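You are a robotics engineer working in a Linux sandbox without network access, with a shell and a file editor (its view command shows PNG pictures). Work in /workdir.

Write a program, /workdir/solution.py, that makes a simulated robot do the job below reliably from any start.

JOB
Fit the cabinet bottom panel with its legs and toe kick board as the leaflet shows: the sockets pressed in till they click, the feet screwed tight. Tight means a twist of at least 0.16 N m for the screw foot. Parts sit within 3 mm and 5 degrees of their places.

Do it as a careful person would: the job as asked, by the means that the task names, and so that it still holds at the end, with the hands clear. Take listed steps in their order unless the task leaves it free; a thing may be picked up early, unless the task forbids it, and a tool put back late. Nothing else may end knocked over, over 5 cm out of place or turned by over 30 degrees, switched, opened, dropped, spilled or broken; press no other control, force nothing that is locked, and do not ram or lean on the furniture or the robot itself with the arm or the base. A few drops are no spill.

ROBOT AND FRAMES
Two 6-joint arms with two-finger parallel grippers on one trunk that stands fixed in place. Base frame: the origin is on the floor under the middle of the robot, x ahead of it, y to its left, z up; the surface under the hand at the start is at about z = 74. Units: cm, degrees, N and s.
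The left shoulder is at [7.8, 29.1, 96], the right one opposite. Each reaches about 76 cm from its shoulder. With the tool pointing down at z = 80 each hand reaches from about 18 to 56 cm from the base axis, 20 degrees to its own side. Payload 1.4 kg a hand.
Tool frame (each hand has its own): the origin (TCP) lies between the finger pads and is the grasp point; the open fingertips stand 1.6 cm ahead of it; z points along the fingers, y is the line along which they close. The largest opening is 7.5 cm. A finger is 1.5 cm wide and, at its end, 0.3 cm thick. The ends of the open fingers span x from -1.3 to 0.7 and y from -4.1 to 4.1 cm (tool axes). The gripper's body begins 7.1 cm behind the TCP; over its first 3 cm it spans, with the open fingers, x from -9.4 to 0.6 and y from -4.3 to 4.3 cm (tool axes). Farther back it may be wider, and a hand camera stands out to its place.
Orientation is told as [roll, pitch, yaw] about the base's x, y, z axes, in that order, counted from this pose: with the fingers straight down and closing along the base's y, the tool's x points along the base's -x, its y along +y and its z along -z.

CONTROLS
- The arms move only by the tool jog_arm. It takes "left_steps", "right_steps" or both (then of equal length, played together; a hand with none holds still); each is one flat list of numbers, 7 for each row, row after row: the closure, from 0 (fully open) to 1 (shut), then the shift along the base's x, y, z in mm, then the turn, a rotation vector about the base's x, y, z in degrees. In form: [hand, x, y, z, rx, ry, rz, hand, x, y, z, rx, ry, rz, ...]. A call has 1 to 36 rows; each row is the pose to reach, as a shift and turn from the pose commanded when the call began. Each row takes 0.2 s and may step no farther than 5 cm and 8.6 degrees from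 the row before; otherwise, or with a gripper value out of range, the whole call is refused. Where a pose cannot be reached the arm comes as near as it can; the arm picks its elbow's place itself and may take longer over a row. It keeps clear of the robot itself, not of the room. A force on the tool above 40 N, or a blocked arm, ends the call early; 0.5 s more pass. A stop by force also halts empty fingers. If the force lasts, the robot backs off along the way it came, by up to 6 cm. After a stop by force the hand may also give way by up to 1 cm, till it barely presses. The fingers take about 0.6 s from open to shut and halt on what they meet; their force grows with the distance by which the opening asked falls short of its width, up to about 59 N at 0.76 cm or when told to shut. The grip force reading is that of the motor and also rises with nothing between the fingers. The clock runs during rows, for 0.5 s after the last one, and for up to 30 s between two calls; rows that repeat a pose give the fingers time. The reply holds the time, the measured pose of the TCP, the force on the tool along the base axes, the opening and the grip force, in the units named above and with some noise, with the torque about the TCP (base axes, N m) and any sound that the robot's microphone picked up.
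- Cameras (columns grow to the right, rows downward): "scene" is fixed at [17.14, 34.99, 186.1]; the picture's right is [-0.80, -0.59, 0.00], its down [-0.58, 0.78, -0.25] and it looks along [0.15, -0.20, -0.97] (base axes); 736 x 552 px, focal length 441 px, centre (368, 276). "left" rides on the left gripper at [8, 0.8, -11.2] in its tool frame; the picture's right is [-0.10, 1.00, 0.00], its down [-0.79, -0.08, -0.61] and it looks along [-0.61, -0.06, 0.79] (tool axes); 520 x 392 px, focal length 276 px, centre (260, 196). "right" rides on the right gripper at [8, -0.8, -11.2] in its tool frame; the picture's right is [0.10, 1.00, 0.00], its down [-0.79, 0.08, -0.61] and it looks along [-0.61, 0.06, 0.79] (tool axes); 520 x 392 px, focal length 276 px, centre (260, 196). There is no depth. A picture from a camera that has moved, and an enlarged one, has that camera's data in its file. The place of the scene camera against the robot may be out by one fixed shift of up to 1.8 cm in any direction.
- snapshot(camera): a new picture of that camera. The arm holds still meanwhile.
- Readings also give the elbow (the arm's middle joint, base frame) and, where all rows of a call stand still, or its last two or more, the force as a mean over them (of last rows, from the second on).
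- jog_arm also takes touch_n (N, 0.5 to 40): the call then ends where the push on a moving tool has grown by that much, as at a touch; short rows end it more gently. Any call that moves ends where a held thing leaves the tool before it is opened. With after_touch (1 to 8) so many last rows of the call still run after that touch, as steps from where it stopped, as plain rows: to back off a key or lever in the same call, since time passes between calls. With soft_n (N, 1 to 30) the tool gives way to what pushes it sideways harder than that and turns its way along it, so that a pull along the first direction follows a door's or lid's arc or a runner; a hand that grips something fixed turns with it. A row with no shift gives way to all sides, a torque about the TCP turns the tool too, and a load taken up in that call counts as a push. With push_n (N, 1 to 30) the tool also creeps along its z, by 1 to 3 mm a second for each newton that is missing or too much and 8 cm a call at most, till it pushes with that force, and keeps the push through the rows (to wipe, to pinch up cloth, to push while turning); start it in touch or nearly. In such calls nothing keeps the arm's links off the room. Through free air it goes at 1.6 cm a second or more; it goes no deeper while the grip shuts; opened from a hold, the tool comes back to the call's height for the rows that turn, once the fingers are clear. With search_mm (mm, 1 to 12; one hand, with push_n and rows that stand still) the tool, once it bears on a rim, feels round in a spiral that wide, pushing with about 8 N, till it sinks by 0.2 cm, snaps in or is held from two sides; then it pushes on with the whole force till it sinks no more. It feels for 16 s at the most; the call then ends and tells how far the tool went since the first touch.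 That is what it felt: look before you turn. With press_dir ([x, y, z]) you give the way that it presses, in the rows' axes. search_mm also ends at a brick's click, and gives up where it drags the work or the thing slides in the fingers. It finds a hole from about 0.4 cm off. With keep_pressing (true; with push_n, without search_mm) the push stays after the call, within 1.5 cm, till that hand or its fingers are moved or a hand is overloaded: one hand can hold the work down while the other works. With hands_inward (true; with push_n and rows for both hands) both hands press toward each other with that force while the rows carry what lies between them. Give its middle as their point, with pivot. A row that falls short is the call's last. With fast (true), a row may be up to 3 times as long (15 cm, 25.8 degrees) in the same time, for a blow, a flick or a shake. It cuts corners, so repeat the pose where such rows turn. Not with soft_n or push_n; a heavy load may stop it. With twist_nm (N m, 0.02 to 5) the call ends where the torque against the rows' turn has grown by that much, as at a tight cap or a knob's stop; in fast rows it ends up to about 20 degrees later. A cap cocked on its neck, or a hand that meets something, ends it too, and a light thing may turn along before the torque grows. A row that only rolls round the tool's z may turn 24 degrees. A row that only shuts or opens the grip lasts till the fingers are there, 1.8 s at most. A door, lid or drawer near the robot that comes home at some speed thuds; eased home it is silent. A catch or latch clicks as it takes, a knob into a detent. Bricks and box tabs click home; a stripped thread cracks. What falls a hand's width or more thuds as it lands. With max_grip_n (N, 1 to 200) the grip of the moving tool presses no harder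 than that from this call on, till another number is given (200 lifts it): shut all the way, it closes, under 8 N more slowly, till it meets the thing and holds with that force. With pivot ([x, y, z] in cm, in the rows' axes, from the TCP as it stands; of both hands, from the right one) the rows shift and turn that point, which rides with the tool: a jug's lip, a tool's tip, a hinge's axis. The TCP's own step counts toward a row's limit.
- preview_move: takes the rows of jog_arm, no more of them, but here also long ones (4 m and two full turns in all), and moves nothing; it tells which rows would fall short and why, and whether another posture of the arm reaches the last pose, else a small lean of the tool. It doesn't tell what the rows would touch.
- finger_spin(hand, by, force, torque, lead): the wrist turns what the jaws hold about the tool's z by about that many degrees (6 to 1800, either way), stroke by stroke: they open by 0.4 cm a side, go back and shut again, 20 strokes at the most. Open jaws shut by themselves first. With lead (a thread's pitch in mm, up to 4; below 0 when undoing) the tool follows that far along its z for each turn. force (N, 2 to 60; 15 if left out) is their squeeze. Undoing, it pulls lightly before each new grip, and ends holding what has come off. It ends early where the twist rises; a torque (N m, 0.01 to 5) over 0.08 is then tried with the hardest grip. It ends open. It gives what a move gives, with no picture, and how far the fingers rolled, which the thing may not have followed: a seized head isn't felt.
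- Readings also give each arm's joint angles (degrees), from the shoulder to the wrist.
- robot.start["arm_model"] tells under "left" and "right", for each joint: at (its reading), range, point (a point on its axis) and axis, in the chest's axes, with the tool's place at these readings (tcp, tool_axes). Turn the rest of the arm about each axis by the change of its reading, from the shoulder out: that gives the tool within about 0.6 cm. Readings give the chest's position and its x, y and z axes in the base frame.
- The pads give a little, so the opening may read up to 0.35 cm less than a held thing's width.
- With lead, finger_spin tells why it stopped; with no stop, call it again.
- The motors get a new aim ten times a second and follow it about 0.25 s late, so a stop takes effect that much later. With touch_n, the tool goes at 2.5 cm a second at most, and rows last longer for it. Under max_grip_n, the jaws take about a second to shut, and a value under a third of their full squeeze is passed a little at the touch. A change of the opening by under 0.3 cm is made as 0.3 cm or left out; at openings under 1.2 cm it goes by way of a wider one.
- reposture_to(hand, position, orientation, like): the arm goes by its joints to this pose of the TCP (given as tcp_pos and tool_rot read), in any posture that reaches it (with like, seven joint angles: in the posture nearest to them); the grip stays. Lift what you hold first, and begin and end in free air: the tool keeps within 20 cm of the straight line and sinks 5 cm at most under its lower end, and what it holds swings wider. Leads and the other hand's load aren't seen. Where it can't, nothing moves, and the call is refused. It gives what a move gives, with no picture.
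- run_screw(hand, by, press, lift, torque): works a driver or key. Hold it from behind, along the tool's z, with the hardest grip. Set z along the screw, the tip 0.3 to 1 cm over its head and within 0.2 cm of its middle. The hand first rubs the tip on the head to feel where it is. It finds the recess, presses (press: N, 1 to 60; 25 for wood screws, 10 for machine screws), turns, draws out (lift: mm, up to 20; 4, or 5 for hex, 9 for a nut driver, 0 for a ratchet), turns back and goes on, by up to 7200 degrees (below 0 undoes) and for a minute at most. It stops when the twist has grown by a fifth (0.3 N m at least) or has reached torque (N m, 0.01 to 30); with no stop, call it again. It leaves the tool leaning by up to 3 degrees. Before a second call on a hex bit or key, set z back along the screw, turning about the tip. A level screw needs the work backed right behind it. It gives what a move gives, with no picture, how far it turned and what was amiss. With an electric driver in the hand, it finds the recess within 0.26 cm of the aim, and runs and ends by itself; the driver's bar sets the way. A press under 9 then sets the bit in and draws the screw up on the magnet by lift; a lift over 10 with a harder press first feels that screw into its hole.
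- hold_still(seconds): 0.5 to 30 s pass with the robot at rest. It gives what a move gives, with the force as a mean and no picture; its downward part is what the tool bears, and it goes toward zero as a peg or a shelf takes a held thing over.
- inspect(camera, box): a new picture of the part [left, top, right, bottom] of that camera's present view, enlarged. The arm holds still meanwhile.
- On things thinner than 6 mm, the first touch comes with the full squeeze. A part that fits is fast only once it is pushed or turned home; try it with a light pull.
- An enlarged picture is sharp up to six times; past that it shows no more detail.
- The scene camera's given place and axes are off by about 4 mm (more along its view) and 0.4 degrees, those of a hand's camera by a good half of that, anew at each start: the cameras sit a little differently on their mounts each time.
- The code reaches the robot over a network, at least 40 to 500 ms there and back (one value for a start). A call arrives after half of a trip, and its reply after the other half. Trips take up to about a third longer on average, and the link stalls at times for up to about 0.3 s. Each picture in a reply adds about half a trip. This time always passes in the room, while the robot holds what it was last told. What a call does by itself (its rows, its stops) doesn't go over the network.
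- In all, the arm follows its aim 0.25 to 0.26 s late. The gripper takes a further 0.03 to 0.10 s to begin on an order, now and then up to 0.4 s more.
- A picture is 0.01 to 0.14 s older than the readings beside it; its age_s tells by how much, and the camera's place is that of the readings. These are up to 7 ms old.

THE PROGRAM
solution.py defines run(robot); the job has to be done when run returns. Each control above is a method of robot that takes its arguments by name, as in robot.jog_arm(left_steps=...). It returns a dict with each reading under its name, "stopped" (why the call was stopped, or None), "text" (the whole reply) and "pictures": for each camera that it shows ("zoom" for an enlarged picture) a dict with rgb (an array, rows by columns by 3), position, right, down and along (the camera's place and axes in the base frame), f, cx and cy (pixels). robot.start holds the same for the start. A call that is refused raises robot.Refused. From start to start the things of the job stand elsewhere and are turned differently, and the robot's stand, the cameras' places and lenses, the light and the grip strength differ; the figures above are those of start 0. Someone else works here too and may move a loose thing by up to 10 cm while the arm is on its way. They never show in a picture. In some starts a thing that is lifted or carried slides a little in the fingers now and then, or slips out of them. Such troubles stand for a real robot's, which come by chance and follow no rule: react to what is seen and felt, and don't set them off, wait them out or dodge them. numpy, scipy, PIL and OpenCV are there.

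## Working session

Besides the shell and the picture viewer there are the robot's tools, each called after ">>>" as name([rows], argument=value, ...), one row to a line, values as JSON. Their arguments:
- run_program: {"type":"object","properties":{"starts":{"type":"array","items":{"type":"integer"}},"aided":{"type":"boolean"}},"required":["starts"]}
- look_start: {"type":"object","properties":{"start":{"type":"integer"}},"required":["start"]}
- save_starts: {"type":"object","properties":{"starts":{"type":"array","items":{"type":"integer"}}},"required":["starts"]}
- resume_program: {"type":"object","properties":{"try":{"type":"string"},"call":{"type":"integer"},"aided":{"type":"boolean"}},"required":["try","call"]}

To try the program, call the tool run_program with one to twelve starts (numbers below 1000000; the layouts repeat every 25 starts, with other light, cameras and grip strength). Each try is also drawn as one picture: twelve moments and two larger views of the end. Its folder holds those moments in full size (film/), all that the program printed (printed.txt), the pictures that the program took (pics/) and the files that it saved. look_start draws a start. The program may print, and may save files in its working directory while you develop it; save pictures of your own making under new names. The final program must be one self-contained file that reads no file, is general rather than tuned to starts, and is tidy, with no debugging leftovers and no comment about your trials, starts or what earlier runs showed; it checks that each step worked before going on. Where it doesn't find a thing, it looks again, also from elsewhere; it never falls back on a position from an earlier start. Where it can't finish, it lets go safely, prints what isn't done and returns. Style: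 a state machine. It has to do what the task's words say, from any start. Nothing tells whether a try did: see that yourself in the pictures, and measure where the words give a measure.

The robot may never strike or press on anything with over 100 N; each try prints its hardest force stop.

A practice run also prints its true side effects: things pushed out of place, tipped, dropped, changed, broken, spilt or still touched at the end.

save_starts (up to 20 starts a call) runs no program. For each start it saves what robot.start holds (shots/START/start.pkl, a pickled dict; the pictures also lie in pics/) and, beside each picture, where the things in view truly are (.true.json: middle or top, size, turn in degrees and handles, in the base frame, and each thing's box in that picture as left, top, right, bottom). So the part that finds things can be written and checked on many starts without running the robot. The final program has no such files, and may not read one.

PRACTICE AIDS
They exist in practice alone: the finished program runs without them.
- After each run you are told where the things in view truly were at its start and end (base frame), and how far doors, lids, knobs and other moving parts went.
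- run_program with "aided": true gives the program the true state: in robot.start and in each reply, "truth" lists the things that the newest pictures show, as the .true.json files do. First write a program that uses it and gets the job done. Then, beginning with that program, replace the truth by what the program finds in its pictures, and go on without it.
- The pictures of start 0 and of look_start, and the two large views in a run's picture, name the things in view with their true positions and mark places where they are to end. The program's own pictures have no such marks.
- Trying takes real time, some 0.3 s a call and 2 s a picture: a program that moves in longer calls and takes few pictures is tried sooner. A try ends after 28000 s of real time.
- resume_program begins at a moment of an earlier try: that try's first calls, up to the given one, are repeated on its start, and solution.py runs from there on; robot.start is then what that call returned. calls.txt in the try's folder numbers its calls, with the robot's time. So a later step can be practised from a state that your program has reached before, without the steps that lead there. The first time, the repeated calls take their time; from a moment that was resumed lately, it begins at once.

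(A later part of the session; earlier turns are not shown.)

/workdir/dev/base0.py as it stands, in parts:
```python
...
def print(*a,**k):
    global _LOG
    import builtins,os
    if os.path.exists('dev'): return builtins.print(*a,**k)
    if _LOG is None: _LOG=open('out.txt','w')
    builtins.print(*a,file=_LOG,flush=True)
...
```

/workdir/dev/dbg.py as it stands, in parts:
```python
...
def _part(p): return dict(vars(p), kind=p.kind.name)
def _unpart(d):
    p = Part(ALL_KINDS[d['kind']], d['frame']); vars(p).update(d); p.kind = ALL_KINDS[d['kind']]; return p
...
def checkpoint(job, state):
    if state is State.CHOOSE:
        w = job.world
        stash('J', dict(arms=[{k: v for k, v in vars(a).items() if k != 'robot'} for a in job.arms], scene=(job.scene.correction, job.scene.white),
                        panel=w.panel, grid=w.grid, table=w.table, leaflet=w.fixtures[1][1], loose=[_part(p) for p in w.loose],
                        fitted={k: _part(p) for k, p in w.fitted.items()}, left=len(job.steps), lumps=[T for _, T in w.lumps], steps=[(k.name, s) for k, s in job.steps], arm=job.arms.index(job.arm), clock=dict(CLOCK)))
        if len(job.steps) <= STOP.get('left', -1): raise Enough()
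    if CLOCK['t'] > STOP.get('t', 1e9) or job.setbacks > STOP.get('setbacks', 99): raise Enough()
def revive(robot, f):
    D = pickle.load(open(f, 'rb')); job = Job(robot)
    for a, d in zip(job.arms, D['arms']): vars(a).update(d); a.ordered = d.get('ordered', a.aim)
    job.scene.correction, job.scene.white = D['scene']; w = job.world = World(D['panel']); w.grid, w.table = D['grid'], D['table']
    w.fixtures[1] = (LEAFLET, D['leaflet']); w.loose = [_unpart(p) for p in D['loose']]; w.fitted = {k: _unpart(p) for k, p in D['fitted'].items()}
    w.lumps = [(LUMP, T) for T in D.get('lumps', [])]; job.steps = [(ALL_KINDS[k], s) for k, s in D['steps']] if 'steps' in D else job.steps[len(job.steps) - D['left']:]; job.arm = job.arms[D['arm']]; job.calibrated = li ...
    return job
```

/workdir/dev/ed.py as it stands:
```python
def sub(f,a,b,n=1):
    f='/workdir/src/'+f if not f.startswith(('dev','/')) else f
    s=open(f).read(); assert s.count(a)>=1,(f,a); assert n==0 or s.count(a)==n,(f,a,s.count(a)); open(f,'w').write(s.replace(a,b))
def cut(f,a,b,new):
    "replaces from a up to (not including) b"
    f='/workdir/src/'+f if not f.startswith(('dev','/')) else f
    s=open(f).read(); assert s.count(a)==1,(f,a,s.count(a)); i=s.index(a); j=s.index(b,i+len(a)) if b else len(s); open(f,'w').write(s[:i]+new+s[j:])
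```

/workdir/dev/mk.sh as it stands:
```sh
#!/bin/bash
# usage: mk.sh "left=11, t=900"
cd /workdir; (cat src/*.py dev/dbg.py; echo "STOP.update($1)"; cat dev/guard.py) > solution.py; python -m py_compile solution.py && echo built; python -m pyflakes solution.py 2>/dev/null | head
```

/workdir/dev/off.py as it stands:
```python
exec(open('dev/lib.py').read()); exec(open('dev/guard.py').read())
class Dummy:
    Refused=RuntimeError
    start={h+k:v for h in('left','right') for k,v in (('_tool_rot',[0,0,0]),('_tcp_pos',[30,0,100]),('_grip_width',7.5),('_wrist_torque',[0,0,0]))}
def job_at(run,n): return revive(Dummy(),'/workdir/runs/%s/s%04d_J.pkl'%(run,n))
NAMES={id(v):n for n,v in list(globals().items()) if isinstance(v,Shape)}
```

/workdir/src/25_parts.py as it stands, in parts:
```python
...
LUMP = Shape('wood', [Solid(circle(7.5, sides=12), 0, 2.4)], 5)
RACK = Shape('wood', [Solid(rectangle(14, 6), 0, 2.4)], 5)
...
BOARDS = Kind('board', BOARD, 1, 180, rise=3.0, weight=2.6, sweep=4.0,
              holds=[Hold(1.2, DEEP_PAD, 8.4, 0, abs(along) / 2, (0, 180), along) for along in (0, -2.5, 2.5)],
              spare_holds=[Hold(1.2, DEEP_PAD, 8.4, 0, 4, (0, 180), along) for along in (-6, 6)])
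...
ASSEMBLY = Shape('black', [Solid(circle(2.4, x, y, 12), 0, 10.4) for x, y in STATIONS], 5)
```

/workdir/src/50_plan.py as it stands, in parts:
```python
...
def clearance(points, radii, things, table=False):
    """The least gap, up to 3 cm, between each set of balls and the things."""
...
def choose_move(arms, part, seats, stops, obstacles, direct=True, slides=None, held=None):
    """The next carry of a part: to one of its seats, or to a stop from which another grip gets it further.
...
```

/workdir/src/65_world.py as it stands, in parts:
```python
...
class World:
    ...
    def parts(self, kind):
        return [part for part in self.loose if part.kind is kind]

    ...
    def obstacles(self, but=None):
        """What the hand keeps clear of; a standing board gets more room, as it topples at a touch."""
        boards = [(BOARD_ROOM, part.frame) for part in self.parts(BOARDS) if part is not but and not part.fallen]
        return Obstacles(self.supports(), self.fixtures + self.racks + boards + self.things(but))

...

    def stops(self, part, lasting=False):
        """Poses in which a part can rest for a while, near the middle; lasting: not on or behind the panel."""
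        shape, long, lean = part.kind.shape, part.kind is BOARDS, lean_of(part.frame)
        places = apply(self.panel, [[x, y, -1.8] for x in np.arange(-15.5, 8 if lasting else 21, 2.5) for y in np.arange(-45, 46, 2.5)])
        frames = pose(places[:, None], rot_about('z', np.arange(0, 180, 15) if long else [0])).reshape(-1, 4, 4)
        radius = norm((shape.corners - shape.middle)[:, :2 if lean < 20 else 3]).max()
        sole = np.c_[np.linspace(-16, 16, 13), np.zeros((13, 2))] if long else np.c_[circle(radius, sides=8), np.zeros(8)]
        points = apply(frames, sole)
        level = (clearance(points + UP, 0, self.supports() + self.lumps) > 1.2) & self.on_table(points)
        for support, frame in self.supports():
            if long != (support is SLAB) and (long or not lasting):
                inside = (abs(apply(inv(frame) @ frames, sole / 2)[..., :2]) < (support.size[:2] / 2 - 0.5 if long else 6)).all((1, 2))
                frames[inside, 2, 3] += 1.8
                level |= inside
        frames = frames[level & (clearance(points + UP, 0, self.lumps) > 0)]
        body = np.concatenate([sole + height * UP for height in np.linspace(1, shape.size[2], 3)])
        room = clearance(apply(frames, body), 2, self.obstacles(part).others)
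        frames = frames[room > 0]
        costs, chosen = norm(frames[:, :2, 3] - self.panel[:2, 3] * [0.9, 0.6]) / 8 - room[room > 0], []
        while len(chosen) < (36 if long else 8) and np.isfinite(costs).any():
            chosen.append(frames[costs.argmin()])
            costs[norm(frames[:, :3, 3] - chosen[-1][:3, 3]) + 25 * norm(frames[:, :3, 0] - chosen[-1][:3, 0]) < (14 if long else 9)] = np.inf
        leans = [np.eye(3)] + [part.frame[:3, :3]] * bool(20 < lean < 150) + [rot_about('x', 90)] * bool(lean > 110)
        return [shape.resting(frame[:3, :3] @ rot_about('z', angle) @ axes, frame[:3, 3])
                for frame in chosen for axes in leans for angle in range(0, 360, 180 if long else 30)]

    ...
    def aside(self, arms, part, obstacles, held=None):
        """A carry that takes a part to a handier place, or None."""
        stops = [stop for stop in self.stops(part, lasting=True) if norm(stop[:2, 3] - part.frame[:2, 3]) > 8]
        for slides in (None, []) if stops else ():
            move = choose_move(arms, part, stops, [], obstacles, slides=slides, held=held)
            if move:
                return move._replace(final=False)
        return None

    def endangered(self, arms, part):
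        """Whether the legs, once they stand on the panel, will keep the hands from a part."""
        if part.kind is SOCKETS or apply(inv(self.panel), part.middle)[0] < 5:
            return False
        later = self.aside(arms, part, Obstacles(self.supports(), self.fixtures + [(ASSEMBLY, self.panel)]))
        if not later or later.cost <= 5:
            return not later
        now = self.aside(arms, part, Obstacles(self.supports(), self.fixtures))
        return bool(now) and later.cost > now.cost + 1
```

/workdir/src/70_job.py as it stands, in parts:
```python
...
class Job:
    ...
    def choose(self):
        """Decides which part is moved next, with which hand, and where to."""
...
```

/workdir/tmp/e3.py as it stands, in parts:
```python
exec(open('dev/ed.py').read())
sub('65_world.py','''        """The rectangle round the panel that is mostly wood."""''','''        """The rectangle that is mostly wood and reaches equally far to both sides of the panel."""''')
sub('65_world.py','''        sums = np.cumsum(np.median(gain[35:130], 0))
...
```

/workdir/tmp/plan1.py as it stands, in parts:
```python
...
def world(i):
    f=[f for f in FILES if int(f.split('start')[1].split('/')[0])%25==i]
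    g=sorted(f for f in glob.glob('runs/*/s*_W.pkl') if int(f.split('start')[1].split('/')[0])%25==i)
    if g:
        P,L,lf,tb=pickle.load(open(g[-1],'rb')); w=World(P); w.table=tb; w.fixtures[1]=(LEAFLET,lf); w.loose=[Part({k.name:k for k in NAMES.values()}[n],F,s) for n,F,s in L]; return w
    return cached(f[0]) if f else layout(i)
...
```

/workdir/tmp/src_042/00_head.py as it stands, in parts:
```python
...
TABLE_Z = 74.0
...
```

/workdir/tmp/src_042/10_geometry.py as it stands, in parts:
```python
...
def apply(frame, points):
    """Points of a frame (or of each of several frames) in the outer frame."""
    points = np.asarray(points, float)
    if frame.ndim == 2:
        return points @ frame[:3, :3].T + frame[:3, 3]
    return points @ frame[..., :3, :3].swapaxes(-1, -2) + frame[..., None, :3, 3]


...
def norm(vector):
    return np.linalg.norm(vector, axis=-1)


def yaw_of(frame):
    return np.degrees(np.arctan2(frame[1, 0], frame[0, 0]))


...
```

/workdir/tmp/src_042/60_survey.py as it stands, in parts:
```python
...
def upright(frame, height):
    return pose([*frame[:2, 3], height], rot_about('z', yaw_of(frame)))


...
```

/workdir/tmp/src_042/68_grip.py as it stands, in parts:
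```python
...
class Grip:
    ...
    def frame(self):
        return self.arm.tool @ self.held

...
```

```bash
cd /workdir && cat src/30_vision.py && sed -n 1,145p src/60_survey.py
```

```text
# ---------------------------------------------------------------- pictures

Fit = namedtuple('Fit', 'frame information support cover score')


class View:
    """One picture, the pose of its camera, and the colour that white has in it."""

    def __init__(self, picture, white=None, correction=np.eye(4)):
        axes = np.array([picture['right'], picture['down'], picture['along']], float).T
        self.frame = correction @ pose(picture['position'], Rotation.from_matrix(axes).as_matrix())
        self.focal, self.centre = picture['f'], np.array([picture['cx'], picture['cy']], float)
        self.rgb = np.asarray(picture['rgb'], np.float32)
        self.white = white
        self.hidden = np.zeros(self.rgb.shape[:2], np.uint8)
        self._colours = {}

    @property
    def eye(self):
        return self.frame[:3, 3]

    def project(self, points):
        local = (np.asarray(points, float) - self.eye) @ self.frame[:3, :3]
        return self.centre + self.focal * local[..., :2] / np.maximum(local[..., 2:], 0.5)

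    def lift(self, pixels, height):
        """Where the rays through these pixels pass a height."""
        flat = (np.asarray(pixels, float) - self.centre) / self.focal
        rays = flat @ self.frame[:3, :2].T + self.frame[:3, 2]
        return self.eye + rays * (height - self.eye[2]) / np.minimum(rays[..., 2:], -1e-3)

    def pixels_per_cm(self, point):
        return self.focal / max((point - self.eye) @ self.frame[:3, 2], 1.0)

    def shows(self, points, border=0):
        pixels = self.project(points)
        return ((pixels > border) & (pixels < np.array(self.hidden.shape[::-1]) - border)).all(-1)

    def box(self, point, span):
        """The part of the picture about span (cm) high round a point."""
        size = np.array(self.hidden.shape[::-1])
        half = size / 2 * np.clip(span * self.pixels_per_cm(point) / size[1], 1 / 6, 1)
        middle = np.clip(self.project(point), half, size - half)
        return [int(round(edge)) for edge in np.r_[middle - half, middle + half]]

    def colour(self, name):
        """For each pixel, how much it looks like the named material."""
        if name not in self._colours:
            smooth = (cv2.GaussianBlur(self.rgb, (0, 0), 0.8) + 3) / (self.white + 3)
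            red, green, blue = np.log(smooth).transpose(2, 0, 1)
            self._colours[name] = COLOURS[name](smooth.mean(-1), red - green, blue - green).astype(np.float32)
        return self._colours[name]

    def polygon(self, points, origin=(0, 0)):
        return cv2.convexHull(np.clip((self.project(points) - origin - 0.5) * 16, -1e6, 1e6).astype(np.int32))

    def paint(self, mask, shape, frame, origin=(0, 0)):
        """Marks what the shape covers in a mask whose corner lies at origin."""
        for solid in shape.solids:
            layer = cv2.fillConvexPoly(np.zeros_like(mask), self.polygon(apply(frame, solid.corners), origin), 1, shift=4)
            for hole in solid.holes:
                if hole.low[0, 2] <= solid.low[0, 2]:
                    near, far = (cv2.fillConvexPoly(np.zeros_like(mask), self.polygon(apply(frame, rim), origin), 1, shift=4)
                                 for rim in (hole.high, hole.low))
                    layer[near & far > 0] = 0
            mask |= layer
        return mask

    def mask(self, things, grow=2):
        """The pixels that the robot or one of these (shape, pose) pairs hides."""
        mask = np.zeros_like(self.hidden)
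        for shape, frame in things:
            if self.shows(apply(frame, shape.corners), -100).any():
                self.paint(mask, shape, frame)
        return cv2.dilate(mask, np.ones((2 * grow + 1,) * 2, np.uint8)) | self.hidden


COLOURS = {
    'white': lambda light, red, blue: ramp(light, 0.42, 0.6) * ramp(blue, -0.22, -0.12) * ramp(red, 0.2, 0.12),
    'black': lambda light, red, blue: ramp(light, 0.42, 0.3) * ramp(red - blue - 0.5 * ramp(light, 0.3, 0.08), 0.42, 0.22),
    'orange': lambda light, red, blue: ramp(red - blue + 0.8 * light, 1.08, 1.4) * ramp(red, 0.22, 0.32),
    'grey': lambda light, red, blue: ramp(red - blue, 0.3, 0.1) * ramp(light, 0.12, 0.22) * ramp(light, 0.85, 0.72),
    'brown': lambda light, red, blue: ramp(red + 0.6 * blue, 0.04, 0.1) * ramp(light, 0.58, 0.47) * ramp(red, 0.13, 0.2) * ramp(blue, -0.8, -0.6),
    'wood': lambda light, red, blue: ramp(blue, -0.13, -0.21) * ramp(light, 0.25, 0.35),
    'pink': lambda light, red, blue: ramp(red + 0.6 * blue, 0.025, 0.06) * ramp(light, 0.42, 0.52) * ramp(red, 0.4, 0.3),
}


def sample(image, pixels):
    return map_coordinates(image, [pixels[..., 1] - 0.5, pixels[..., 0] - 0.5], order=1, mode='nearest')


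def template(view, shape, frame):
    """The pixels that a shape covers, those in a band round it, and the corner of both."""
    band = max(2, round(0.25 * view.pixels_per_cm(apply(frame, shape.middle))))
    pixels = np.clip(view.project(apply(frame, shape.corners)), -400, 1100)
    origin = np.floor(pixels.min(0)).astype(int) - band - 1
    size = np.ceil(pixels.max(0)).astype(int) + band + 1 - origin
    inside = view.paint(np.zeros(size[::-1], np.uint8), shape, frame, origin)
    around = cv2.dilate(inside, cv2.getStructuringElement(cv2.MORPH_ELLIPSE, (2 * band + 1,) * 2)) - inside
    return inside.astype(np.float32), around.astype(np.float32), origin


def match(view, shape, frame, reach, hidden):
    """Slides a shape's outline over the picture, up to reach (cm) each way: best score and shift in pixels."""
    inside, around, origin = template(view, shape, frame)
    reach = int(reach * view.pixels_per_cm(apply(frame, shape.middle)))
    size = tuple(int(n) + 2 * reach for n in inside.shape[::-1])
    cut = np.float32([[1, 0, reach - origin[0]], [0, 1, reach - origin[1]]])
    free = cv2.warpAffine((1 - hidden).astype(np.float32), cut, size, flags=cv2.INTER_NEAREST)
    colour = cv2.warpAffine(view.colour(shape.colour), cut, size, flags=cv2.INTER_NEAREST) * free
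    inner, outer = (cv2.matchTemplate(colour, kernel, cv2.TM_CCORR)
                    / (0.9 * cv2.matchTemplate(free, kernel, cv2.TM_CCORR) + 0.1 * kernel.sum() + 1e-6)
                    for kernel in (inside, around))
    _, best, _, at = cv2.minMaxLoc(inner - 0.8 * outer)
    return best, np.array(at) - reach


def slid(view, shape, frame, shift):
    """The pose, moved at its height so that its picture moves by shift."""
    middle = apply(frame, shape.middle)
    return shifted(frame, view.lift(view.project(middle) + shift, middle[2]) - middle)


def find_edges(view, shape, frame, reach, hidden):
    """Pairs the shape's visible edge points with the steps in the picture near them."""
    points, outward, outline = shape.seen_from(apply(inv(frame), view.eye))
    pixels = view.project(apply(frame, points))
    normals = unit(view.project(apply(frame, points + 0.01 * outward)) - pixels)
    usable = view.shows(apply(frame, points), 3) & (sample(hidden, pixels) == 0)
    cover = usable[outline].mean() if outline.any() else 0.0
    points, outline, pixels, normals = points[usable], outline[usable], pixels[usable], normals[usable]
    steps = np.arange(-reach - 2, reach + 2.1, 0.5)
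    line = pixels[:, None] + steps[:, None] * normals[:, None]
    along = 0.7 * normals[:, None, ::-1] * [1, -1]
    profile = np.stack([sample(view.rgb[..., c], line + along) + sample(view.rgb[..., c], line - along)
                        for c in range(3)], -1) / 2
    slope = norm(profile[:, 5:-3] - profile[:, 3:-5]) / view.white.mean()
    own = sample(view.colour(shape.colour), line)
    before, after = own[:, :-8], own[:, 8:]
    fitting = np.where(outline[:, None], np.clip(before - after, 0, 1) + 0.24 * before, before * after)
    peak = (slope >= np.roll(slope, 1, 1)) & (slope >= np.roll(slope, -1, 1))
    peak[:, [0, -1]] = False
    merit = np.sqrt(slope) * fitting * peak * np.exp(-0.5 * (steps[4:-4] / reach) ** 2) * (sample(hidden, line[:, 4:-4]) == 0)
    row, best = np.arange(len(points)), np.clip(merit.argmax(1), 1, merit.shape[1] - 2)
    left, mid, right = (slope[row, best + k] for k in (-1, 0, 1))
    offset = steps[4:-4][best] + 0.5 * np.clip(0.5 * (left - right) / (left - 2 * mid + right - 1e-9), -1, 1)
    weight = ramp(mid, 0.015, 0.15) * ramp(fitting[row, best], 0.05, 0.4) * (merit[row, best] > 0)
    return points, pixels + offset[:, None] * normals, normals, weight, outline, cover


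def fit(view, shape, frame, spread, hidden=None, reach=0.5, axes=np.eye(3), expected=None):
    """Moves a pose till the shape's edges lie on those of the picture.

    spread: how far the pose may lie from the expected one, along and about the given axes.
    """
    hidden = view.hidden if hidden is None else hidden
    centred = pose(shape.middle)
    expected = (frame if expected is None else expected) @ centred
    both = np.kron(np.eye(2), axes)
    prior = both @ np.diag(1 / np.square(spread)) @ both.T
    scale = view.pixels_per_cm(apply(frame, shape.middle))
    reaches = np.round(np.geomspace(max(reach * scale, 3), 2, 5 if reach * scale > 5 else 3))
    for pixels in reaches:
        points, found, normals, strength, outline, cover = find_edges(view, shape, frame, pixels, hidden)
        if strength.sum() < 6:
            return Fit(frame, np.zeros((6, 6)), 0.0, cover, 0.0)
        tolerance = 0.22 * pixels
        for _ in range(4):
            world, middle = apply(frame, points), frame @ centred
            at = view.project(world)
            miss = ((found - at) * normals).sum(1)
            local = np.c_[normals * view.focal, -(normals * (at - view.centre)).sum(1)]
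            pull = local @ view.frame[:3, :3].T / ((world - view.eye) @ view.frame[:3, 2])[:, None]
            slopes = np.c_[pull, np.radians(np.cross(world - middle[:3, 3], pull))]
            weight = strength / (1 + (miss / tolerance) ** 2) / tolerance ** 2 * min(1, 60 / strength.sum())
            information = slopes.T @ (slopes * weight[:, None])
            step = np.linalg.solve(information + prior, slopes.T @ (weight * miss) - prior @ step_between(expected, middle))
            frame = nudged(middle, step) @ inv(centred)
    good = (abs(miss) < max(0.8, 0.06 * scale)) & (strength > 0.3)
    support = good[outline].mean() if outline.any() else 0.0
    return Fit(frame, information, support, cover, match(view, shape, frame, 0, hidden)[0])


# ---------------------------------------------------------------- finding things

ON_TABLE, LYING = [1, 1, 0.15, 0.5, 0.5, 8], [1, 1, 0.2, 4, 4, 8]


def upright(frame, height):
    return pose([*frame[:2, 3], height], rot_about('z', yaw_of(frame)))


def best_match(view, shape, frames, reach, hidden):
    """The best fitting of several poses, slid to where it fits, and its score."""
    matches = [match(view, shape, frame, reach, hidden) for frame in frames]
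    best = int(np.argmax([score for score, _ in matches]))
    return slid(view, shape, frames[best], matches[best][1]), matches[best][0]


def turned(shape, frame, angles):
    """The pose turned about the upright through the shape's middle."""
    middle = pose(apply(frame, shape.middle))
    return [middle @ turn('z', angle) @ inv(middle) @ frame for angle in angles]


def white_in(view, panel):
    """The colour of the panel's face."""
    points = np.array(list(itertools.product(np.arange(-7, 7), np.arange(-10, 10), [0])))
    points = apply(panel, points)
    pixels = view.project(points[view.shows(points, 2)])
    pixels = pixels[sample(view.hidden, pixels) == 0]
    return np.array([np.percentile(sample(view.rgb[..., c], pixels), 60) for c in range(3)])


class SceneCamera:
    """The fixed camera; the panel tells its height and what is white."""

    def __init__(self, robot):
        self.robot, self.correction, self.white, self.wide = robot, np.eye(4), None, None

    def look(self):
        self.wide = View(self.robot.snapshot(camera='scene')['pictures']['scene'], self.white, self.correction)
        return self.wide

    def zoom(self, point, span):
        """An enlarged picture about span (cm) high round a point."""
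        box = self.wide.box(point, span)
        return View(self.robot.inspect(camera='scene', box=box)['pictures']['zoom'], self.white, self.correction)

    def find_panel(self):
        """The panel's pose, or None."""
        view = self.look()
        grid = np.stack(np.meshgrid(np.arange(10, 85, 0.5), np.arange(-60, 60, 0.5), [PANEL_Z], indexing='ij'), -1)[:, :, 0]
        blue = sample(view.rgb[..., 2], view.project(grid))
        contrast = cv2.blur(blue, (60, 44)) - cv2.blur(blue, (72, 56))
        panel = pose(grid[np.unravel_index(contrast.argmax(), contrast.shape)])
        self.white = white_in(view, panel)
        view = self.zoom(panel[:3, 3], 48)
        panel, _ = best_match(view, PANEL, turned(PANEL, panel, range(-20, 21, 4)), 3, view.hidden)
        found = max((fit(view, PANEL, frame, [2, 2, 1.5, 0.4, 0.4, 5], reach=1.0) for frame in turned(PANEL, panel, (0, 180))),
                    key=lambda result: result.support)
        if found.support < 0.5:
            return None
        middle = found.frame[:3, 3]
        self.correction = shifted(self.correction, (middle - view.eye) * (PANEL_Z - middle[2]) / (middle - view.eye)[2])
        return upright(pose(view.lift(view.project(middle), PANEL_Z), found.frame[:3, :3]), PANEL_Z)


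def camera_in_tool(side):
    along, right = np.array([-0.61, -0.06 * side, 0.79]), np.array([-0.1 * side, 1, 0])
    return pose([8, 0.8 * side, -11.2], Rotation.from_matrix(np.array([right, np.cross(along, right), along]).T).as_matrix())


def viewpoints(arm, point, distances, obstacles, lowest):
    """Free tool poses from which the hand's camera looks at a point, just past the fingertips."""
    heading, tilt, roll, distance = np.array(list(itertools.product(range(-180, 180, 15), range(-15, 70, 10), (-20, 0, 20), distances))).T
    axes = tool_axes(heading, tilt) @ rot_about('x', roll)
    camera = camera_in_tool(arm.side)
    tools = pose(point - (axes @ (camera[:3, 3] + distance[:, None] * (camera[:3, :3] @ unit(np.array([0, -0.25, 1]))))[..., None])[..., 0], axes)
    tools = tools[(tools[:, 2, 3] > lowest) & (joint_margin(arm.joints_near(tools)) > 15)]
    if len(tools):
        tools = tools[clearance(*robot_points(arm.side, tools, FULL_OPENING), obstacles.supports + obstacles.others, table=True) > 2.9]
    return tools


def calibration_poses(arm, panel, obstacles, count=6):
    """Views of the panel that tell the most about the arm's errors, in an order that keeps the way short."""
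    tools = viewpoints(arm, panel[:3, 3], (26, 33, 41, 50), obstacles, TABLE_Z + 15)
    tools = tools[::len(tools) // 250 + 1]
    if len(tools) < count:
        return tools
    joints, slopes = arm.joints_near(tools), []
    for tool, angles in zip(tools, joints):
        turning = jacobian(arm.side, angles, panel[:3, 3]).T * np.c_[[np.radians(100) / 0.06] * 3 + [1 / 0.12] * 3]
        shifting = np.r_[np.eye(3) / 0.06, np.zeros((3, 3))]
        blur = max(norm(apply(tool, camera_in_tool(arm.side)[:3, 3]) - panel[:3, 3]) / 33, 1) ** 2
        slopes.append(np.c_[turning, turning * weight_torques(arm.side, angles), shifting] * ERROR_SPREAD[:15] / blur)
    known, chosen = np.eye(15), []
    for _ in range(count):
        chosen.append(max(set(range(len(tools))) - set(chosen), key=lambda k: np.linalg.slogdet(known + slopes[k].T @ slopes[k])[1]))
        known = known + slopes[chosen[-1]].T @ slopes[chosen[-1]]
    order = min(itertools.permutations(chosen), key=lambda order: abs(np.diff([arm.joints, *joints[list(order)]], axis=0)).max(1).sum())
    return tools[list(order)]


def sight_panel(view, panel):
    """The panel as an arm with unknown errors sees it; the fit begins from several places."""
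    guess, _ = best_match(view, PANEL, turned(PANEL, panel, range(-6, 7, 3)), 4, view.hidden)
    fits = []
    for start in [guess] + [shifted(panel, [x, y, 0]) for y in (0, -2.5, 2.5, -5, 5) for x in (-1.5, 1.5)]:
        fits.append(fit(view, PANEL, start, [2, 2, 1.5, 3, 3, 4], reach=1.6))
        if fits[-1].support > 0.8:
            break
    return fit(view, PANEL, max(fits, key=lambda result: result.support).frame, [2, 2, 1.5, 3, 3, 4], reach=1.0)


def calibrate(arm, panel, obstacles):
    """Fits the arm's errors and its camera's mount to several views of the panel and of its own fingertips."""
    sightings, mounts = [], []

    def misses(errors):
        parts = [(errors - ERROR_MEAN) / ERROR_SPREAD]
        for joints, seen, weight in sightings:
            frame = true_tool(arm.side, joints, errors) @ nudged(np.eye(4), errors[18:]) @ arm.mount @ seen
            parts.append(weight @ step_between(panel, frame))
        return np.concatenate(parts)

    for tool in calibration_poses(arm, panel, obstacles):
        travel(arm, tool, obstacles)
        view, tool = arm.look(), arm.tool
        if not sightings:
            arm.white = view.white = white_in(view, panel)
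        found = sight_panel(view, panel)
        roots = cv2.dilate(view.paint(np.zeros_like(view.hidden), gripper_body(arm.width), tool), np.ones((13, 13), np.uint8))
        tips = fit(view, fingertips(arm.width), tool, [0.3, 0.3, 0.3, 0.2, 0.2, 0.2], roots, 0.5, tool[:3, :3])
        debug('cal', arm.name, arm.joints, step_between(panel, found.frame), '%.2f %.2f' % (found.support, tips.support), step_between(np.eye(4), inv(tips.frame) @ tool))
        if found.support > 0.66:
            spread = np.linalg.inv(found.information + 1e-3 * np.eye(6)) + np.diag([0.04] * 3 + [0.1] * 3) ** 2
            correction = tool @ nudged(np.eye(4), arm.errors[18:]) @ arm.mount
            sightings.append((arm.joints, inv(correction) @ found.frame, np.linalg.cholesky(np.linalg.inv(spread)).T))
        if tips.support > 0.75:
            mounts.append(step_between(np.eye(4), inv(tips.frame) @ tool @ nudged(np.eye(4), arm.errors[18:]) @ arm.mount))
            arm.mount = nudged(np.eye(4), np.median(mounts, 0))
        arm.errors = least_squares(misses, arm.errors, x_scale=ERROR_SPREAD, loss='soft_l1', f_scale=2, max_nfev=8).x
    debug('errors', arm.errors, np.median(mounts, 0), misses(arm.errors)[24:].reshape(-1, 6))
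    return len(sightings) >= 4
```

```bash
cd /workdir && cat src/40_arm.py && cat dev/lib.py dev/ed.py && ls runs | tail -15
```

```text
# ---------------------------------------------------------------- the arms

FINGERS_DOWN = np.diag([-1.0, 1.0, -1.0])
JOINT_LOW = np.array([-148, -88, 25, -88, 2, -118.0])
JOINT_HIGH = np.array([173, 118, 175, 88, 178, 118.0])
JOINT_POINTS = np.array([[0, 0, 0], [2, 0, 0], [2, 0, 26.4], [26.5, 0, 32.4], [26.5, 0, 25], [26.5, 0, 25]])
STIFFNESS = np.radians([80, 80, 80, 10, 10, 10])        # N m per degree
DEAD_BAND = 0.28                                        # degrees that friction holds a joint off its aim
LOAD_SHARE = 0.42                                       # of the links' give, what a push at the hand brings out
FULL_OPENING = 7.5
OUT_OF_REACH = 'out of reach'
# What the readings miss: joint offsets, give of the links (degrees per N m), place of the base, camera mount.
ERROR_MEAN = np.r_[np.zeros(6), 0.07, 0.07, 0.07, 0.55, 0.7, 0.6, np.zeros(12)]
ERROR_SPREAD = np.r_[[2.0] * 6, 0.01, 0.1, 0.1, 0.3, 0.3, 0.01, [1.5] * 3, 0.2, 0.2, 0.6, [0.04] * 3, [0.25] * 3]


class Setback(Exception):
    """A step did not go as planned."""


def tool_axes(heading, tilt=0):
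    """Fingers down, then swung out by tilt toward the heading."""
    return rot_about('z', heading) @ rot_about('y', -np.asarray(tilt)) @ FINGERS_DOWN


def shoulder(side):
    return np.array([6.0, 30.0 * side, 96.0])


def joints_for(side, tools):
    """The six joint angles that bring the tool to each pose; out of reach the elbow is straight."""
    wrist = (tools @ [-4.4, 0, -16.63, 1])[..., :3] - shoulder(side)
    ahead, fingers = unit(wrist * [1, 1, 0]), tools[..., :3, 2]
    across = np.cross(UP, ahead)
    pitch = np.arctan2((fingers * ahead).sum(-1), fingers[..., 2]) % (2 * np.pi)
    out, up = (wrist * ahead).sum(-1) - 2 - 7.4 * np.sin(pitch), wrist[..., 2] - 7.4 * np.cos(pitch)
    upper, fore, reach = 26.4, np.hypot(24.5, 6), np.hypot(out, up)
    raised = np.arccos(np.clip((upper ** 2 + reach ** 2 - fore ** 2) / (2 * upper * reach), -1, 1))
    bent = np.arccos(np.clip((upper ** 2 + fore ** 2 - reach ** 2) / (2 * upper * fore), -1, 1))
    lift, elbow = np.pi / 2 - np.arctan2(up, out) - raised, np.pi - bent + np.arctan2(6, 24.5)
    hinge = np.cross(np.sin(pitch)[..., None] * ahead + np.cos(pitch)[..., None] * UP, across)
    back = -tools[..., :3, 0]
    roll = np.arctan2(-(np.cross(hinge, back) * fingers).sum(-1), (hinge * back).sum(-1))
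    swing = np.arcsin(np.clip((fingers * across).sum(-1), -1, 1))
    return np.degrees(np.stack([-side * np.arctan2(wrist[..., 1], wrist[..., 0]), lift, elbow,
                                pitch - lift - elbow, np.pi / 2 + side * swing, side * roll], -1))


def unstretched(joints, least):
    """Draws the hand in till the elbow has this bend at least; near a straight elbow the force readings run wild."""
    return joints + np.maximum(least - joints[..., 2:3], 0) * np.array([0, -0.49, 1, -0.51, 0, 0])


def joint_margin(joints):
    return np.minimum(joints - JOINT_LOW, JOINT_HIGH - joints).min(-1)


def linkage(side, joints):
    """The tool's pose, and a point and the direction of each joint's axis."""
    axes = np.array([[0, 0, -side], [0, 1, 0], [0, 1, 0], [0, 1, 0], [side, 0, 0], [0, 0, side]], float)
    frame, points, directions = pose(shoulder(side)), [], []
    for point, axis, turned in zip(JOINT_POINTS, axes, rot(axes * (joints - [0, 0, 90, 90, 90, 0])[:, None])):
        points.append(apply(frame, point))
        directions.append(frame[:3, :3] @ axis)
        frame = frame @ pose(point - turned @ point, turned)
    return frame @ pose([22.1, 0, 8.37], FINGERS_DOWN), np.array(points), np.array(directions)


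def jacobian(side, joints, point):
    """Joint torques (N m) for each unit of force (N) at a point and of torque."""
    _, points, directions = linkage(side, joints)
    return np.c_[np.cross(directions, point - points) / 100, directions]


def weight_torques(side, joints):
    tool, points, directions = linkage(side, joints)
    links = [((points[1] + points[2]) / 2, 1.2, 1), ((points[2] + points[3]) / 2, 0.9, 2),
             (points[4], 0.4, 3), (apply(tool, [-4, 0, -10]), 0.7, 5)]
    return sum((np.cross(middle - points, -0.0981 * mass * UP) * directions).sum(1) * (np.arange(6) <= last)
               for middle, mass, last in links)


def true_tool(side, joints, errors, load=0.0):
    """Where the tool really is at these joint readings, while the joints bear down with load (N m)."""
    bent = joints + errors[:6] + errors[6:12] * (weight_torques(side, joints) - LOAD_SHARE * load)
    return nudged(np.eye(4), errors[12:18]) @ linkage(side, bent)[0]


class Arm:
    """One arm with its gripper and camera: knows its true pose and moves it."""

    def __init__(self, robot, name):
        self.robot, self.name, self.side = robot, name, 1 if name == 'left' else -1
        self.errors, self.mount, self.white = ERROR_MEAN.copy(), np.eye(4), None
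        self.closure, self.weight, self.parked, self.aim_known, self.clicked = 0.0, 0.0, False, False, False
        self.take(robot.start)
        self.aim = self.ordered = self.joints

    def take(self, reply):
        axes = Rotation.from_euler('xyz', reply[self.name + '_tool_rot'], degrees=True).as_matrix() @ FINGERS_DOWN
        self.reading = pose(reply[self.name + '_tcp_pos'], axes)
        self.joints = joints_for(self.side, self.reading)
        self.width, self.twist = reply[self.name + '_grip_width'], reply[self.name + '_wrist_torque'][2]
        self.clicked |= any(sound in str(reply.get('heard')) for sound in ('snap', 'click'))
        self.stopped = reply.get('stopped')
        if self.stopped:
            self.aim, self.ordered, self.aim_known = self.joints, self.joints, False

    @property
    def load(self):
        """The torques with which the joints press on something, beyond their friction."""
        lag = self.aim - self.joints
        return STIFFNESS * (lag - np.clip(lag, -DEAD_BAND, DEAD_BAND))

    @property
    def tool(self):
        return true_tool(self.side, self.joints, self.errors, self.load)

    @property
    def lagging(self):
        lag = step_between(self.reading, linkage(self.side, self.aim)[0])
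        return norm(lag[:3]) > 1.3 or norm(lag[3:]) > 3

    def pressing(self):
        """The force with which the tool presses down."""
        slopes = jacobian(self.side, self.joints, self.reading[:3, 3])
        return -np.linalg.lstsq(slopes[:, :3], self.load, rcond=None)[0][2]

    def joints_near(self, tools):
        """The joint readings for tool poses, but for the give of the links."""
        return joints_for(self.side, inv(nudged(np.eye(4), self.errors[12:18])) @ tools) - self.errors[:6]

    def joints_at(self, tool):
        """The joint readings at which the tool really has this pose."""
        joints = self.joints_near(tool)
        return unstretched(joints - self.errors[6:12] * weight_torques(self.side, joints), JOINT_LOW[2] + 1)

    def lead(self, joints, force, point):
        """By how much the aims must run ahead of these joint readings to press with a force at a point."""
        torques = jacobian(self.side, joints + self.errors[:6], point)[:, :3] @ force
        return torques * (1 / STIFFNESS + LOAD_SHARE * self.errors[6:12])

    def aim_for(self, tool, force, point):
        """The joint aims at which the tool has this pose while it presses with a force at a point."""
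        joints = self.joints_at(tool)
        return joints + self.lead(joints, force, point)

    def order_for(self, aim):
        """The joint angles to ask for, so that the weight in the hand brings the arm down to this aim."""
        return aim + self.weight * jacobian(self.side, aim, linkage(self.side, aim)[0][:3, 3])[:, 2] / STIFFNESS

    def strides(self, path):
        """For each step along a path of joint angles: the tool's shift, its swing, and the turn of lift or elbow."""
        poses = [linkage(self.side, joints)[0] for joints in path]
        steps = np.array([step_between(a, b) for a, b in zip(poses, poses[1:])])
        return np.c_[norm(steps[:, :3]), norm(steps[:, 3:]), abs(np.diff(path, axis=0))[:, 1:3].max(1)]

    def play(self, aims, joint_step=90.0, **options):
        """Runs through joint aims, a row or more each; returns why it was stopped, if it was."""
        self.parked = False
        widest, done = 25 if options.get('fast') else 8.5, 0
        orders = [self.ordered, *map(self.order_for, aims)]
        counts = (self.strides(orders) / [0.54 * widest, 0.96 * widest, joint_step]).max(1).astype(int) + 1
        aims, orders = (np.concatenate([path[:1]] + [np.linspace(a, b, n + 1)[1:] for a, b, n in zip(path, path[1:], counts)])
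                        for path in ([self.aim, *aims], orders))
        poses = [linkage(self.side, order)[0] for order in orders]
        while done < len(poses) - 1:
            rows = [np.zeros(6)]
            for tool in poses[done + 1:done + 37]:
                row = step_between(poses[done], tool)
                if len(rows) > 1 and (norm(row[3:]) > 170 or norm(row[3:] - rows[-1][3:]) > widest):
                    break
                rows.append(row)
            steps = [float(x) for row in rows[1:] for x in (self.closure, *10 * row[:3], *row[3:])]
            reply = self.robot.jog_arm(**{self.name + '_steps': steps}, **options)
            done += len(rows) - 1
            self.aim, self.ordered = aims[done], orders[done]
            self.take(reply)
            if OUT_OF_REACH in reply['text'] and not self.stopped:
                debug('  SHORT', [line for line in reply['text'].split('\n') if OUT_OF_REACH in line], self.aim, self.joints)
                self.reposture(self.joints)
                self.stopped = OUT_OF_REACH
            if self.stopped:
                break
        return self.stopped

    def paced(self, path, shift, swing):
        """Rows of at most this shift and swing along a path of joint aims from the present one, eased at both ends."""
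        path = np.array([self.aim, *path])
        fine = np.concatenate([np.linspace(a, b, int(abs(b - a).max() / 4) + 2)[1:] for a, b in zip(path, path[1:])])
        fine = np.r_[path[:1], fine]
        length = np.r_[0, np.cumsum((self.strides(fine) / [shift, swing, 1.7 * shift]).max(1) + 1e-6)]
        for count in itertools.count(1):
            row = np.arange(count)
            strides = np.minimum(1, np.minimum(1.8 * (row + 1), 0.3 * (count - row) ** 2) / shift)
            if strides.sum() >= length[-1]:
                marks = np.cumsum(strides) / strides.sum() * length[-1]
                return list(np.stack([np.interp(marks, length, column) for column in fine.T], -1))

    def follow(self, path, shift=4.0, swing=7.5):
        """Moves through free air along joint readings, the last of them landed with friction allowed for."""
        before = path[max(len(path) - 3, 0)] if len(path) > 1 else self.joints
        last = path[-1] + np.clip(path[-1] - before, -0.6 * DEAD_BAND, 0.6 * DEAD_BAND)
        stopped = self.play(self.paced([*path[:-1], last], shift, swing), **({'fast': True} if swing > 8 else {}))
        if stopped == OUT_OF_REACH:
            rest = path[norm(np.array(path) - self.joints).argmin() + 2:] or [last]
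            self.reposture(rest[0])
            if len(rest) > 1:
                self.follow(rest[1:], shift, swing)
        elif stopped:
            raise Setback(f'the {self.name} arm was stopped: {stopped}')

    def line(self, *tools):
        """Moves the tool along straight lines."""
        path = []
        for start, end in zip([self.tool, *tools], tools):
            step = step_between(start, end)
            count = int(max(norm(step[:3]) / 2, norm(step[3:]) / 10)) + 1
            path += [self.joints_at(nudged(start, step * (k + 1) / count)) for k in range(count)]
        self.follow(path, 2.0)

    def reposture(self, joints):
        """Goes straight to these joint readings, which also makes the aim known again."""
        order = self.order_for(joints)
        tool = linkage(self.side, order)[0]
        angles = Rotation.from_matrix(tool[:3, :3] @ FINGERS_DOWN).as_euler('xyz', degrees=True)
        reply = self.robot.reposture_to(hand=self.name, position=tool[:3, 3].tolist(), orientation=angles.tolist(),
                                        like=np.insert(joints, 2, 0).tolist())
        self.aim, self.ordered, self.aim_known = joints, order, True
        self.take(reply)

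    def settle(self):
        """After a stop the robot's aim is only roughly known; this sets it anew."""
        if not self.aim_known:
            self.reposture(self.aim)

    @property
    def parking(self):
        return pose([8, 55 * self.side, 100], tool_axes(85 * self.side, 8))

    def open_to(self, width):
        """Sets the opening for the next move."""
        self.closure = float(np.clip(1 - width / FULL_OPENING, 0, 1))

    def work_fingers(self, width):
        self.open_to(width)
        self.play([self.aim] * 2)

    def view_of(self, picture):
        """A picture of the hand's camera with its true pose, and the gripper marked as hiding things."""
        tool = self.tool
        view = View(picture, self.white, tool @ nudged(np.eye(4), self.errors[18:]) @ self.mount @ inv(self.reading))
        grow = int(0.2 * view.pixels_per_cm(tool[:3, 3]))
        view.hidden = (view.mask([(fingertips(self.width), tool)], grow // 2 + 1)
                       | view.mask([(gripper_body(self.width), tool)], grow * 2))
        return view

    def mark_in(self, view):
        """Marks what this arm hides in the view of another camera."""
        joints = apply(nudged(np.eye(4), self.errors[12:18]), linkage(self.side, self.joints + self.errors[:6])[1])
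        links = np.linspace(joints[1:4], joints[2:5], 10).reshape(-1, 3)
        hand, radii = hand_points(self.width)
        for point, radius in zip(np.r_[links, apply(self.tool, hand)], np.r_[np.full(len(links), 6.5), radii + 1.2]):
            cv2.circle(view.hidden, view.project(point).astype(int).tolist(), int(radius * view.pixels_per_cm(point)), 1, -1)

    def look(self):
        return self.view_of(self.robot.snapshot(camera=self.name)['pictures'][self.name])

    def zoom(self, view, point, span):
        """An enlarged picture about span (cm) high round a point of the present view."""
        return self.view_of(self.robot.inspect(camera=self.name, box=view.box(point, span))['pictures']['zoom'])
import os,glob,json,pickle,sys,time
os.chdir('/workdir'); sys.path.insert(0,'tmp')
for _f in sorted(glob.glob('src/*.py')): exec(compile(open(_f).read(),_f,'exec'))
np.set_printoptions(precision=2,suppress=True,linewidth=170)
from mont import mont
def load(f):
    d=json.load(open(f[:-4]+'.json')); d['rgb']=cv2.imread(f)[...,::-1].copy(); return d
def guess_white(rgb):
    im=rgb.reshape(-1,3).astype(float)+1; a=np.log(im[:,0]/im[:,1]);b=np.log(im[:,2]/im[:,1])
    wood=(b<-.2)&(b>-.55)&(a>.02)&(a<.25)&(im.mean(1)>55)
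    return np.percentile(im[wood],60,axis=0)/(np.exp([.18,0,-.33])*.70)
def overlay(view,items,k=2,box=None,gam=.6,hidden=None):
    im=(255*(view.rgb/255)**gam).astype('uint8')[...,::-1].copy()
    if hidden is not None: im[hidden>0,0]=160
    o=np.zeros(2)
    if box is not None:
        o=np.array(box[:2],int); im=cv2.warpAffine(im,np.float32([[1,0,-o[0]],[0,1,-o[1]]]),(int(box[2]-box[0]),int(box[3]-box[1])))
    im=cv2.resize(im,None,fx=k,fy=k,interpolation=cv2.INTER_CUBIC)
    for sh,T in items:
        P,_,ol=sh.seen_from(apply(inv(T),view.eye))
        for p,s in zip((view.project(apply(T,P))-o)*k-.5,ol):
            if abs(p).max()<5000: cv2.circle(im,tuple(int(x) for x in p*8),7,(0,0,255) if s else (0,255,0),-1,cv2.LINE_AA,3)
    return im
def crop(view,sh,T,size=380,pad=1.25,**k):
    uv=view.project(apply(T,sh.corners)); c=(uv.min(0)+uv.max(0))/2; r=int(np.ptp(uv,axis=0).max()*pad/2)+2
    c=c.astype(int); return cv2.resize(overlay(view,[(sh,T)],size/(2*r),[c[0]-r,c[1]-r,c[0]+r,c[1]+r],**k),(size,size))
exec(open('dev/dbg.py').read())
def sub(f,a,b,n=1):
    f='/workdir/src/'+f if not f.startswith(('dev','/')) else f
    s=open(f).read(); assert s.count(a)>=1,(f,a); assert n==0 or s.count(a)==n,(f,a,s.count(a)); open(f,'w').write(s.replace(a,b))
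def cut(f,a,b,new):
    "replaces from a up to (not including) b"
    f='/workdir/src/'+f if not f.startswith(('dev','/')) else f
    s=open(f).read(); assert s.count(a)==1,(f,a,s.count(a)); i=s.index(a); j=s.index(b,i+len(a)) if b else len(s); open(f,'w').write(s[:i]+new+s[j:])
039_start162
040_start49
041_start49
042_start200
042_start201
042_start203
042_start205
042_start207
042_start209
042_start210
042_start211
042_start215
042_start216
042_start217
042_start218
```

```bash
cd /workdir && python - <<'E'
exec(open('dev/ed.py').read())
sub('dev/dbg.py',"lumps=[T for _, T in w.lumps],","lumps=[T for _, T in w.lumps], racks=[T for _, T in w.racks], missed=[_part(p) for p in w.missed],")
sub('dev/dbg.py',"    w.lumps = [(LUMP, T) for T in D.get('lumps', [])];","    w.racks = [(RACK, T) for T in D.get('racks', [])]; w.missed = [_unpart(p) for p in D.get('missed', [])]\n    w.lumps = [(LUMP, T) for T in D.get('lumps', [])];")
E
sh dev/mk.sh "t=2600"; ls runs/042_start207/*_J.pkl | head -50 | xargs -n1 basename | tr '\n' ' '; echo; ls runs/042_start205/*_J.pkl | xargs -n1 basename | tr '\n' ' '; echo; ls runs/042_start217/*_J.pkl | xargs -n1 basename | tr '\n' ' '
```

```text
built
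s0049_J.pkl s0067_J.pkl s0085_J.pkl s0103_J.pkl s0121_J.pkl s0124_J.pkl s0140_J.pkl s0145_J.pkl s0161_J.pkl s0175_J.pkl s0192_J.pkl s0195_J.pkl s0211_J.pkl s0221_J.pkl s0231_J.pkl s0241_J.pkl s0279_J.pkl s0301_J.pkl s0341_J.pkl s0349_J.pkl s0355_J.pkl s0393_J.pkl s0433_J.pkl s0474_J.pkl 
s0048_J.pkl s0065_J.pkl s0083_J.pkl s0102_J.pkl s0116_J.pkl s0134_J.pkl s0136_J.pkl s0149_J.pkl s0154_J.pkl s0170_J.pkl s0174_J.pkl s0190_J.pkl s0193_J.pkl s0209_J.pkl s0212_J.pkl s0228_J.pkl s0243_J.pkl s0270_J.pkl s0285_J.pkl s0305_J.pkl s0324_J.pkl s0422_J.pkl s0444_J.pkl s0529_J.pkl s0548_J.pkl s0622_J.pkl s0642_J.pkl s0715_J.pkl s0761_J.pkl s0803_J.pkl s0844_J.pkl 
s0049_J.pkl s0067_J.pkl s0078_J.pkl s0097_J.pkl s0114_J.pkl s0132_J.pkl s0135_J.pkl s0151_J.pkl s0169_J.pkl s0172_J.pkl s0189_J.pkl s0194_J.pkl s0214_J.pkl s0236_J.pkl s0255_J.pkl s0273_J.pkl s0347_J.pkl s0367_J.pkl s0442_J.pkl s0462_J.pkl s0542_J.pkl s0558_J.pkl s0577_J.pkl s0657_J.pkl s0660_J.pkl s0685_J.pkl s0687_J.pkl s0716_J.pkl s0741_J.pkl s0744_J.pkl s0746_J.pkl s0748_J.pkl s0789_J.pkl s0827_J.pkl s0870_J.pkl 
```

```bash
cd /workdir && python - <<'E'
exec(open('dev/ed.py').read())
sub('65_world.py','''    def stops(self, part, lasting=False):
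        """Poses in which a part can rest for a while, near the middle; lasting: not on or behind the panel."""''',
'''    def stops(self, part, lasting=False, gap=2):
        """Poses near the middle in which a part can rest, with a gap to all others; lasting: not on or behind the panel."""''')
sub('65_world.py','''        room = clearance(apply(frames, body), 2, self.obstacles(part).others)
''','''        room = clearance(apply(frames, body), gap, self.obstacles(part).others + [(ASSEMBLY, self.panel)] * lasting)
''')
cut('65_world.py','''        stops = [stop for stop in self.stops(part, lasting=True)''','''    def endangered''','''        for gap, slides in itertools.product((7, 4, 2) if part.kind is BOARDS else (2,), (None, [])):
            stops = [stop for stop in self.stops(part, True, gap) if norm(stop[:2, 3] - part.frame[:2, 3]) > 8]
            move = stops and choose_move(arms, part, stops, [], obstacles, slides=slides, held=held)
            if move:
                return move._replace(final=False)
        return None

''')
E
cat > tmp/c1.py <<'E'
exec(open('dev/off.py').read())
import time
for run,n in (('042_start205',116),('042_start205',134),('042_start207',221),('042_start207',231),('042_start207',241)):
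    j=job_at(run,n); w=j.world
    w.racks=[(RACK, upright(p.frame, TABLE_Z)) for p in job_at(run,49 if '207' in run else 48).world.parts(BOARDS)]
    t=time.time(); print(run,n,j.steps[0][0].name); s=j.choose(); print(s,'%.1f s'%(time.time()-t))
    b=w.parts(BOARDS)[0]; t=time.time(); m=w.aside(j.arms,b,w.obstacles(b)); print('  board',b.middle,'%.0f'%yaw_of(b.frame), m and (m.target[:3,3],yaw_of(m.target),m.cost),'%.1f s'%(time.time()-t))
E
python tmp/c1.py
```

```text
042_start205 116 socket
  move socket [ 46.19 -13.43  77.55] lean 0 False right (3.9, (-0.15, 0.9), 2.6, 2.0) tilt 15 cost 0.2 True [ 44.49 -21.46  74.8 ]
State.APPROACH 0.4 s
  board [ 57.81 -54.99  78.77] 8 (array([38.38, 11.47, 74.  ]), np.float64(75.0), np.float64(5.403207297380211)) 1.2 s
042_start205 134 leg
  move leg [ 33.52 -24.47  77.66] lean 0 False left (3.0, (-0.5, 0.1), 6.0, 0) tilt 38 cost 1.8 True [56.12 -0.6  76.8 ]
State.READ_TENON 8.5 s
  board [ 57.81 -54.99  78.77] 8 (array([36.1 ,  3.82, 74.  ]), np.float64(75.0), np.float64(5.403207297380211)) 0.7 s
042_start207 221 leg
  move leg [ 44.2  -26.07  75.5 ] lean 90 False right (3.0, (-0.15, 0.9), 6.2, 0) tilt 17 cost 20.3 False [60.03 -0.37 75.53]
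State.APPROACH 4.5 s
  board [ 39.85 -32.41  78.85] -0 (array([25.09, 13.35, 74.  ]), np.float64(89.99999999999999), np.float64(0.591643790499652)) 0.4 s
042_start207 231 leg
  move leg [ 44.38 -25.82  75.41] lean 90 False right (3.0, (-0.15, 0.9), 6.2, 0) tilt 15 cost 17.9 False [40.03 14.64 77.34]
State.APPROACH 8.0 s
  board [ 39.85 -32.41  78.85] -0 (array([25.09, 13.35, 74.  ]), np.float64(89.99999999999999), np.float64(0.591643790499652)) 0.3 s
042_start207 241 leg
  move leg [ 44.39 -25.81  75.43] lean 90 False right (3.0, (-0.15, 0.9), 6.2, 0) tilt 15 cost 17.7 False [40.02 14.64 77.34]
State.APPROACH 8.3 s
  board [ 39.85 -32.41  78.85] -0 (array([25.09, 13.35, 74.  ]), np.float64(89.99999999999999), np.float64(0.591643790499652)) 0.4 s
```

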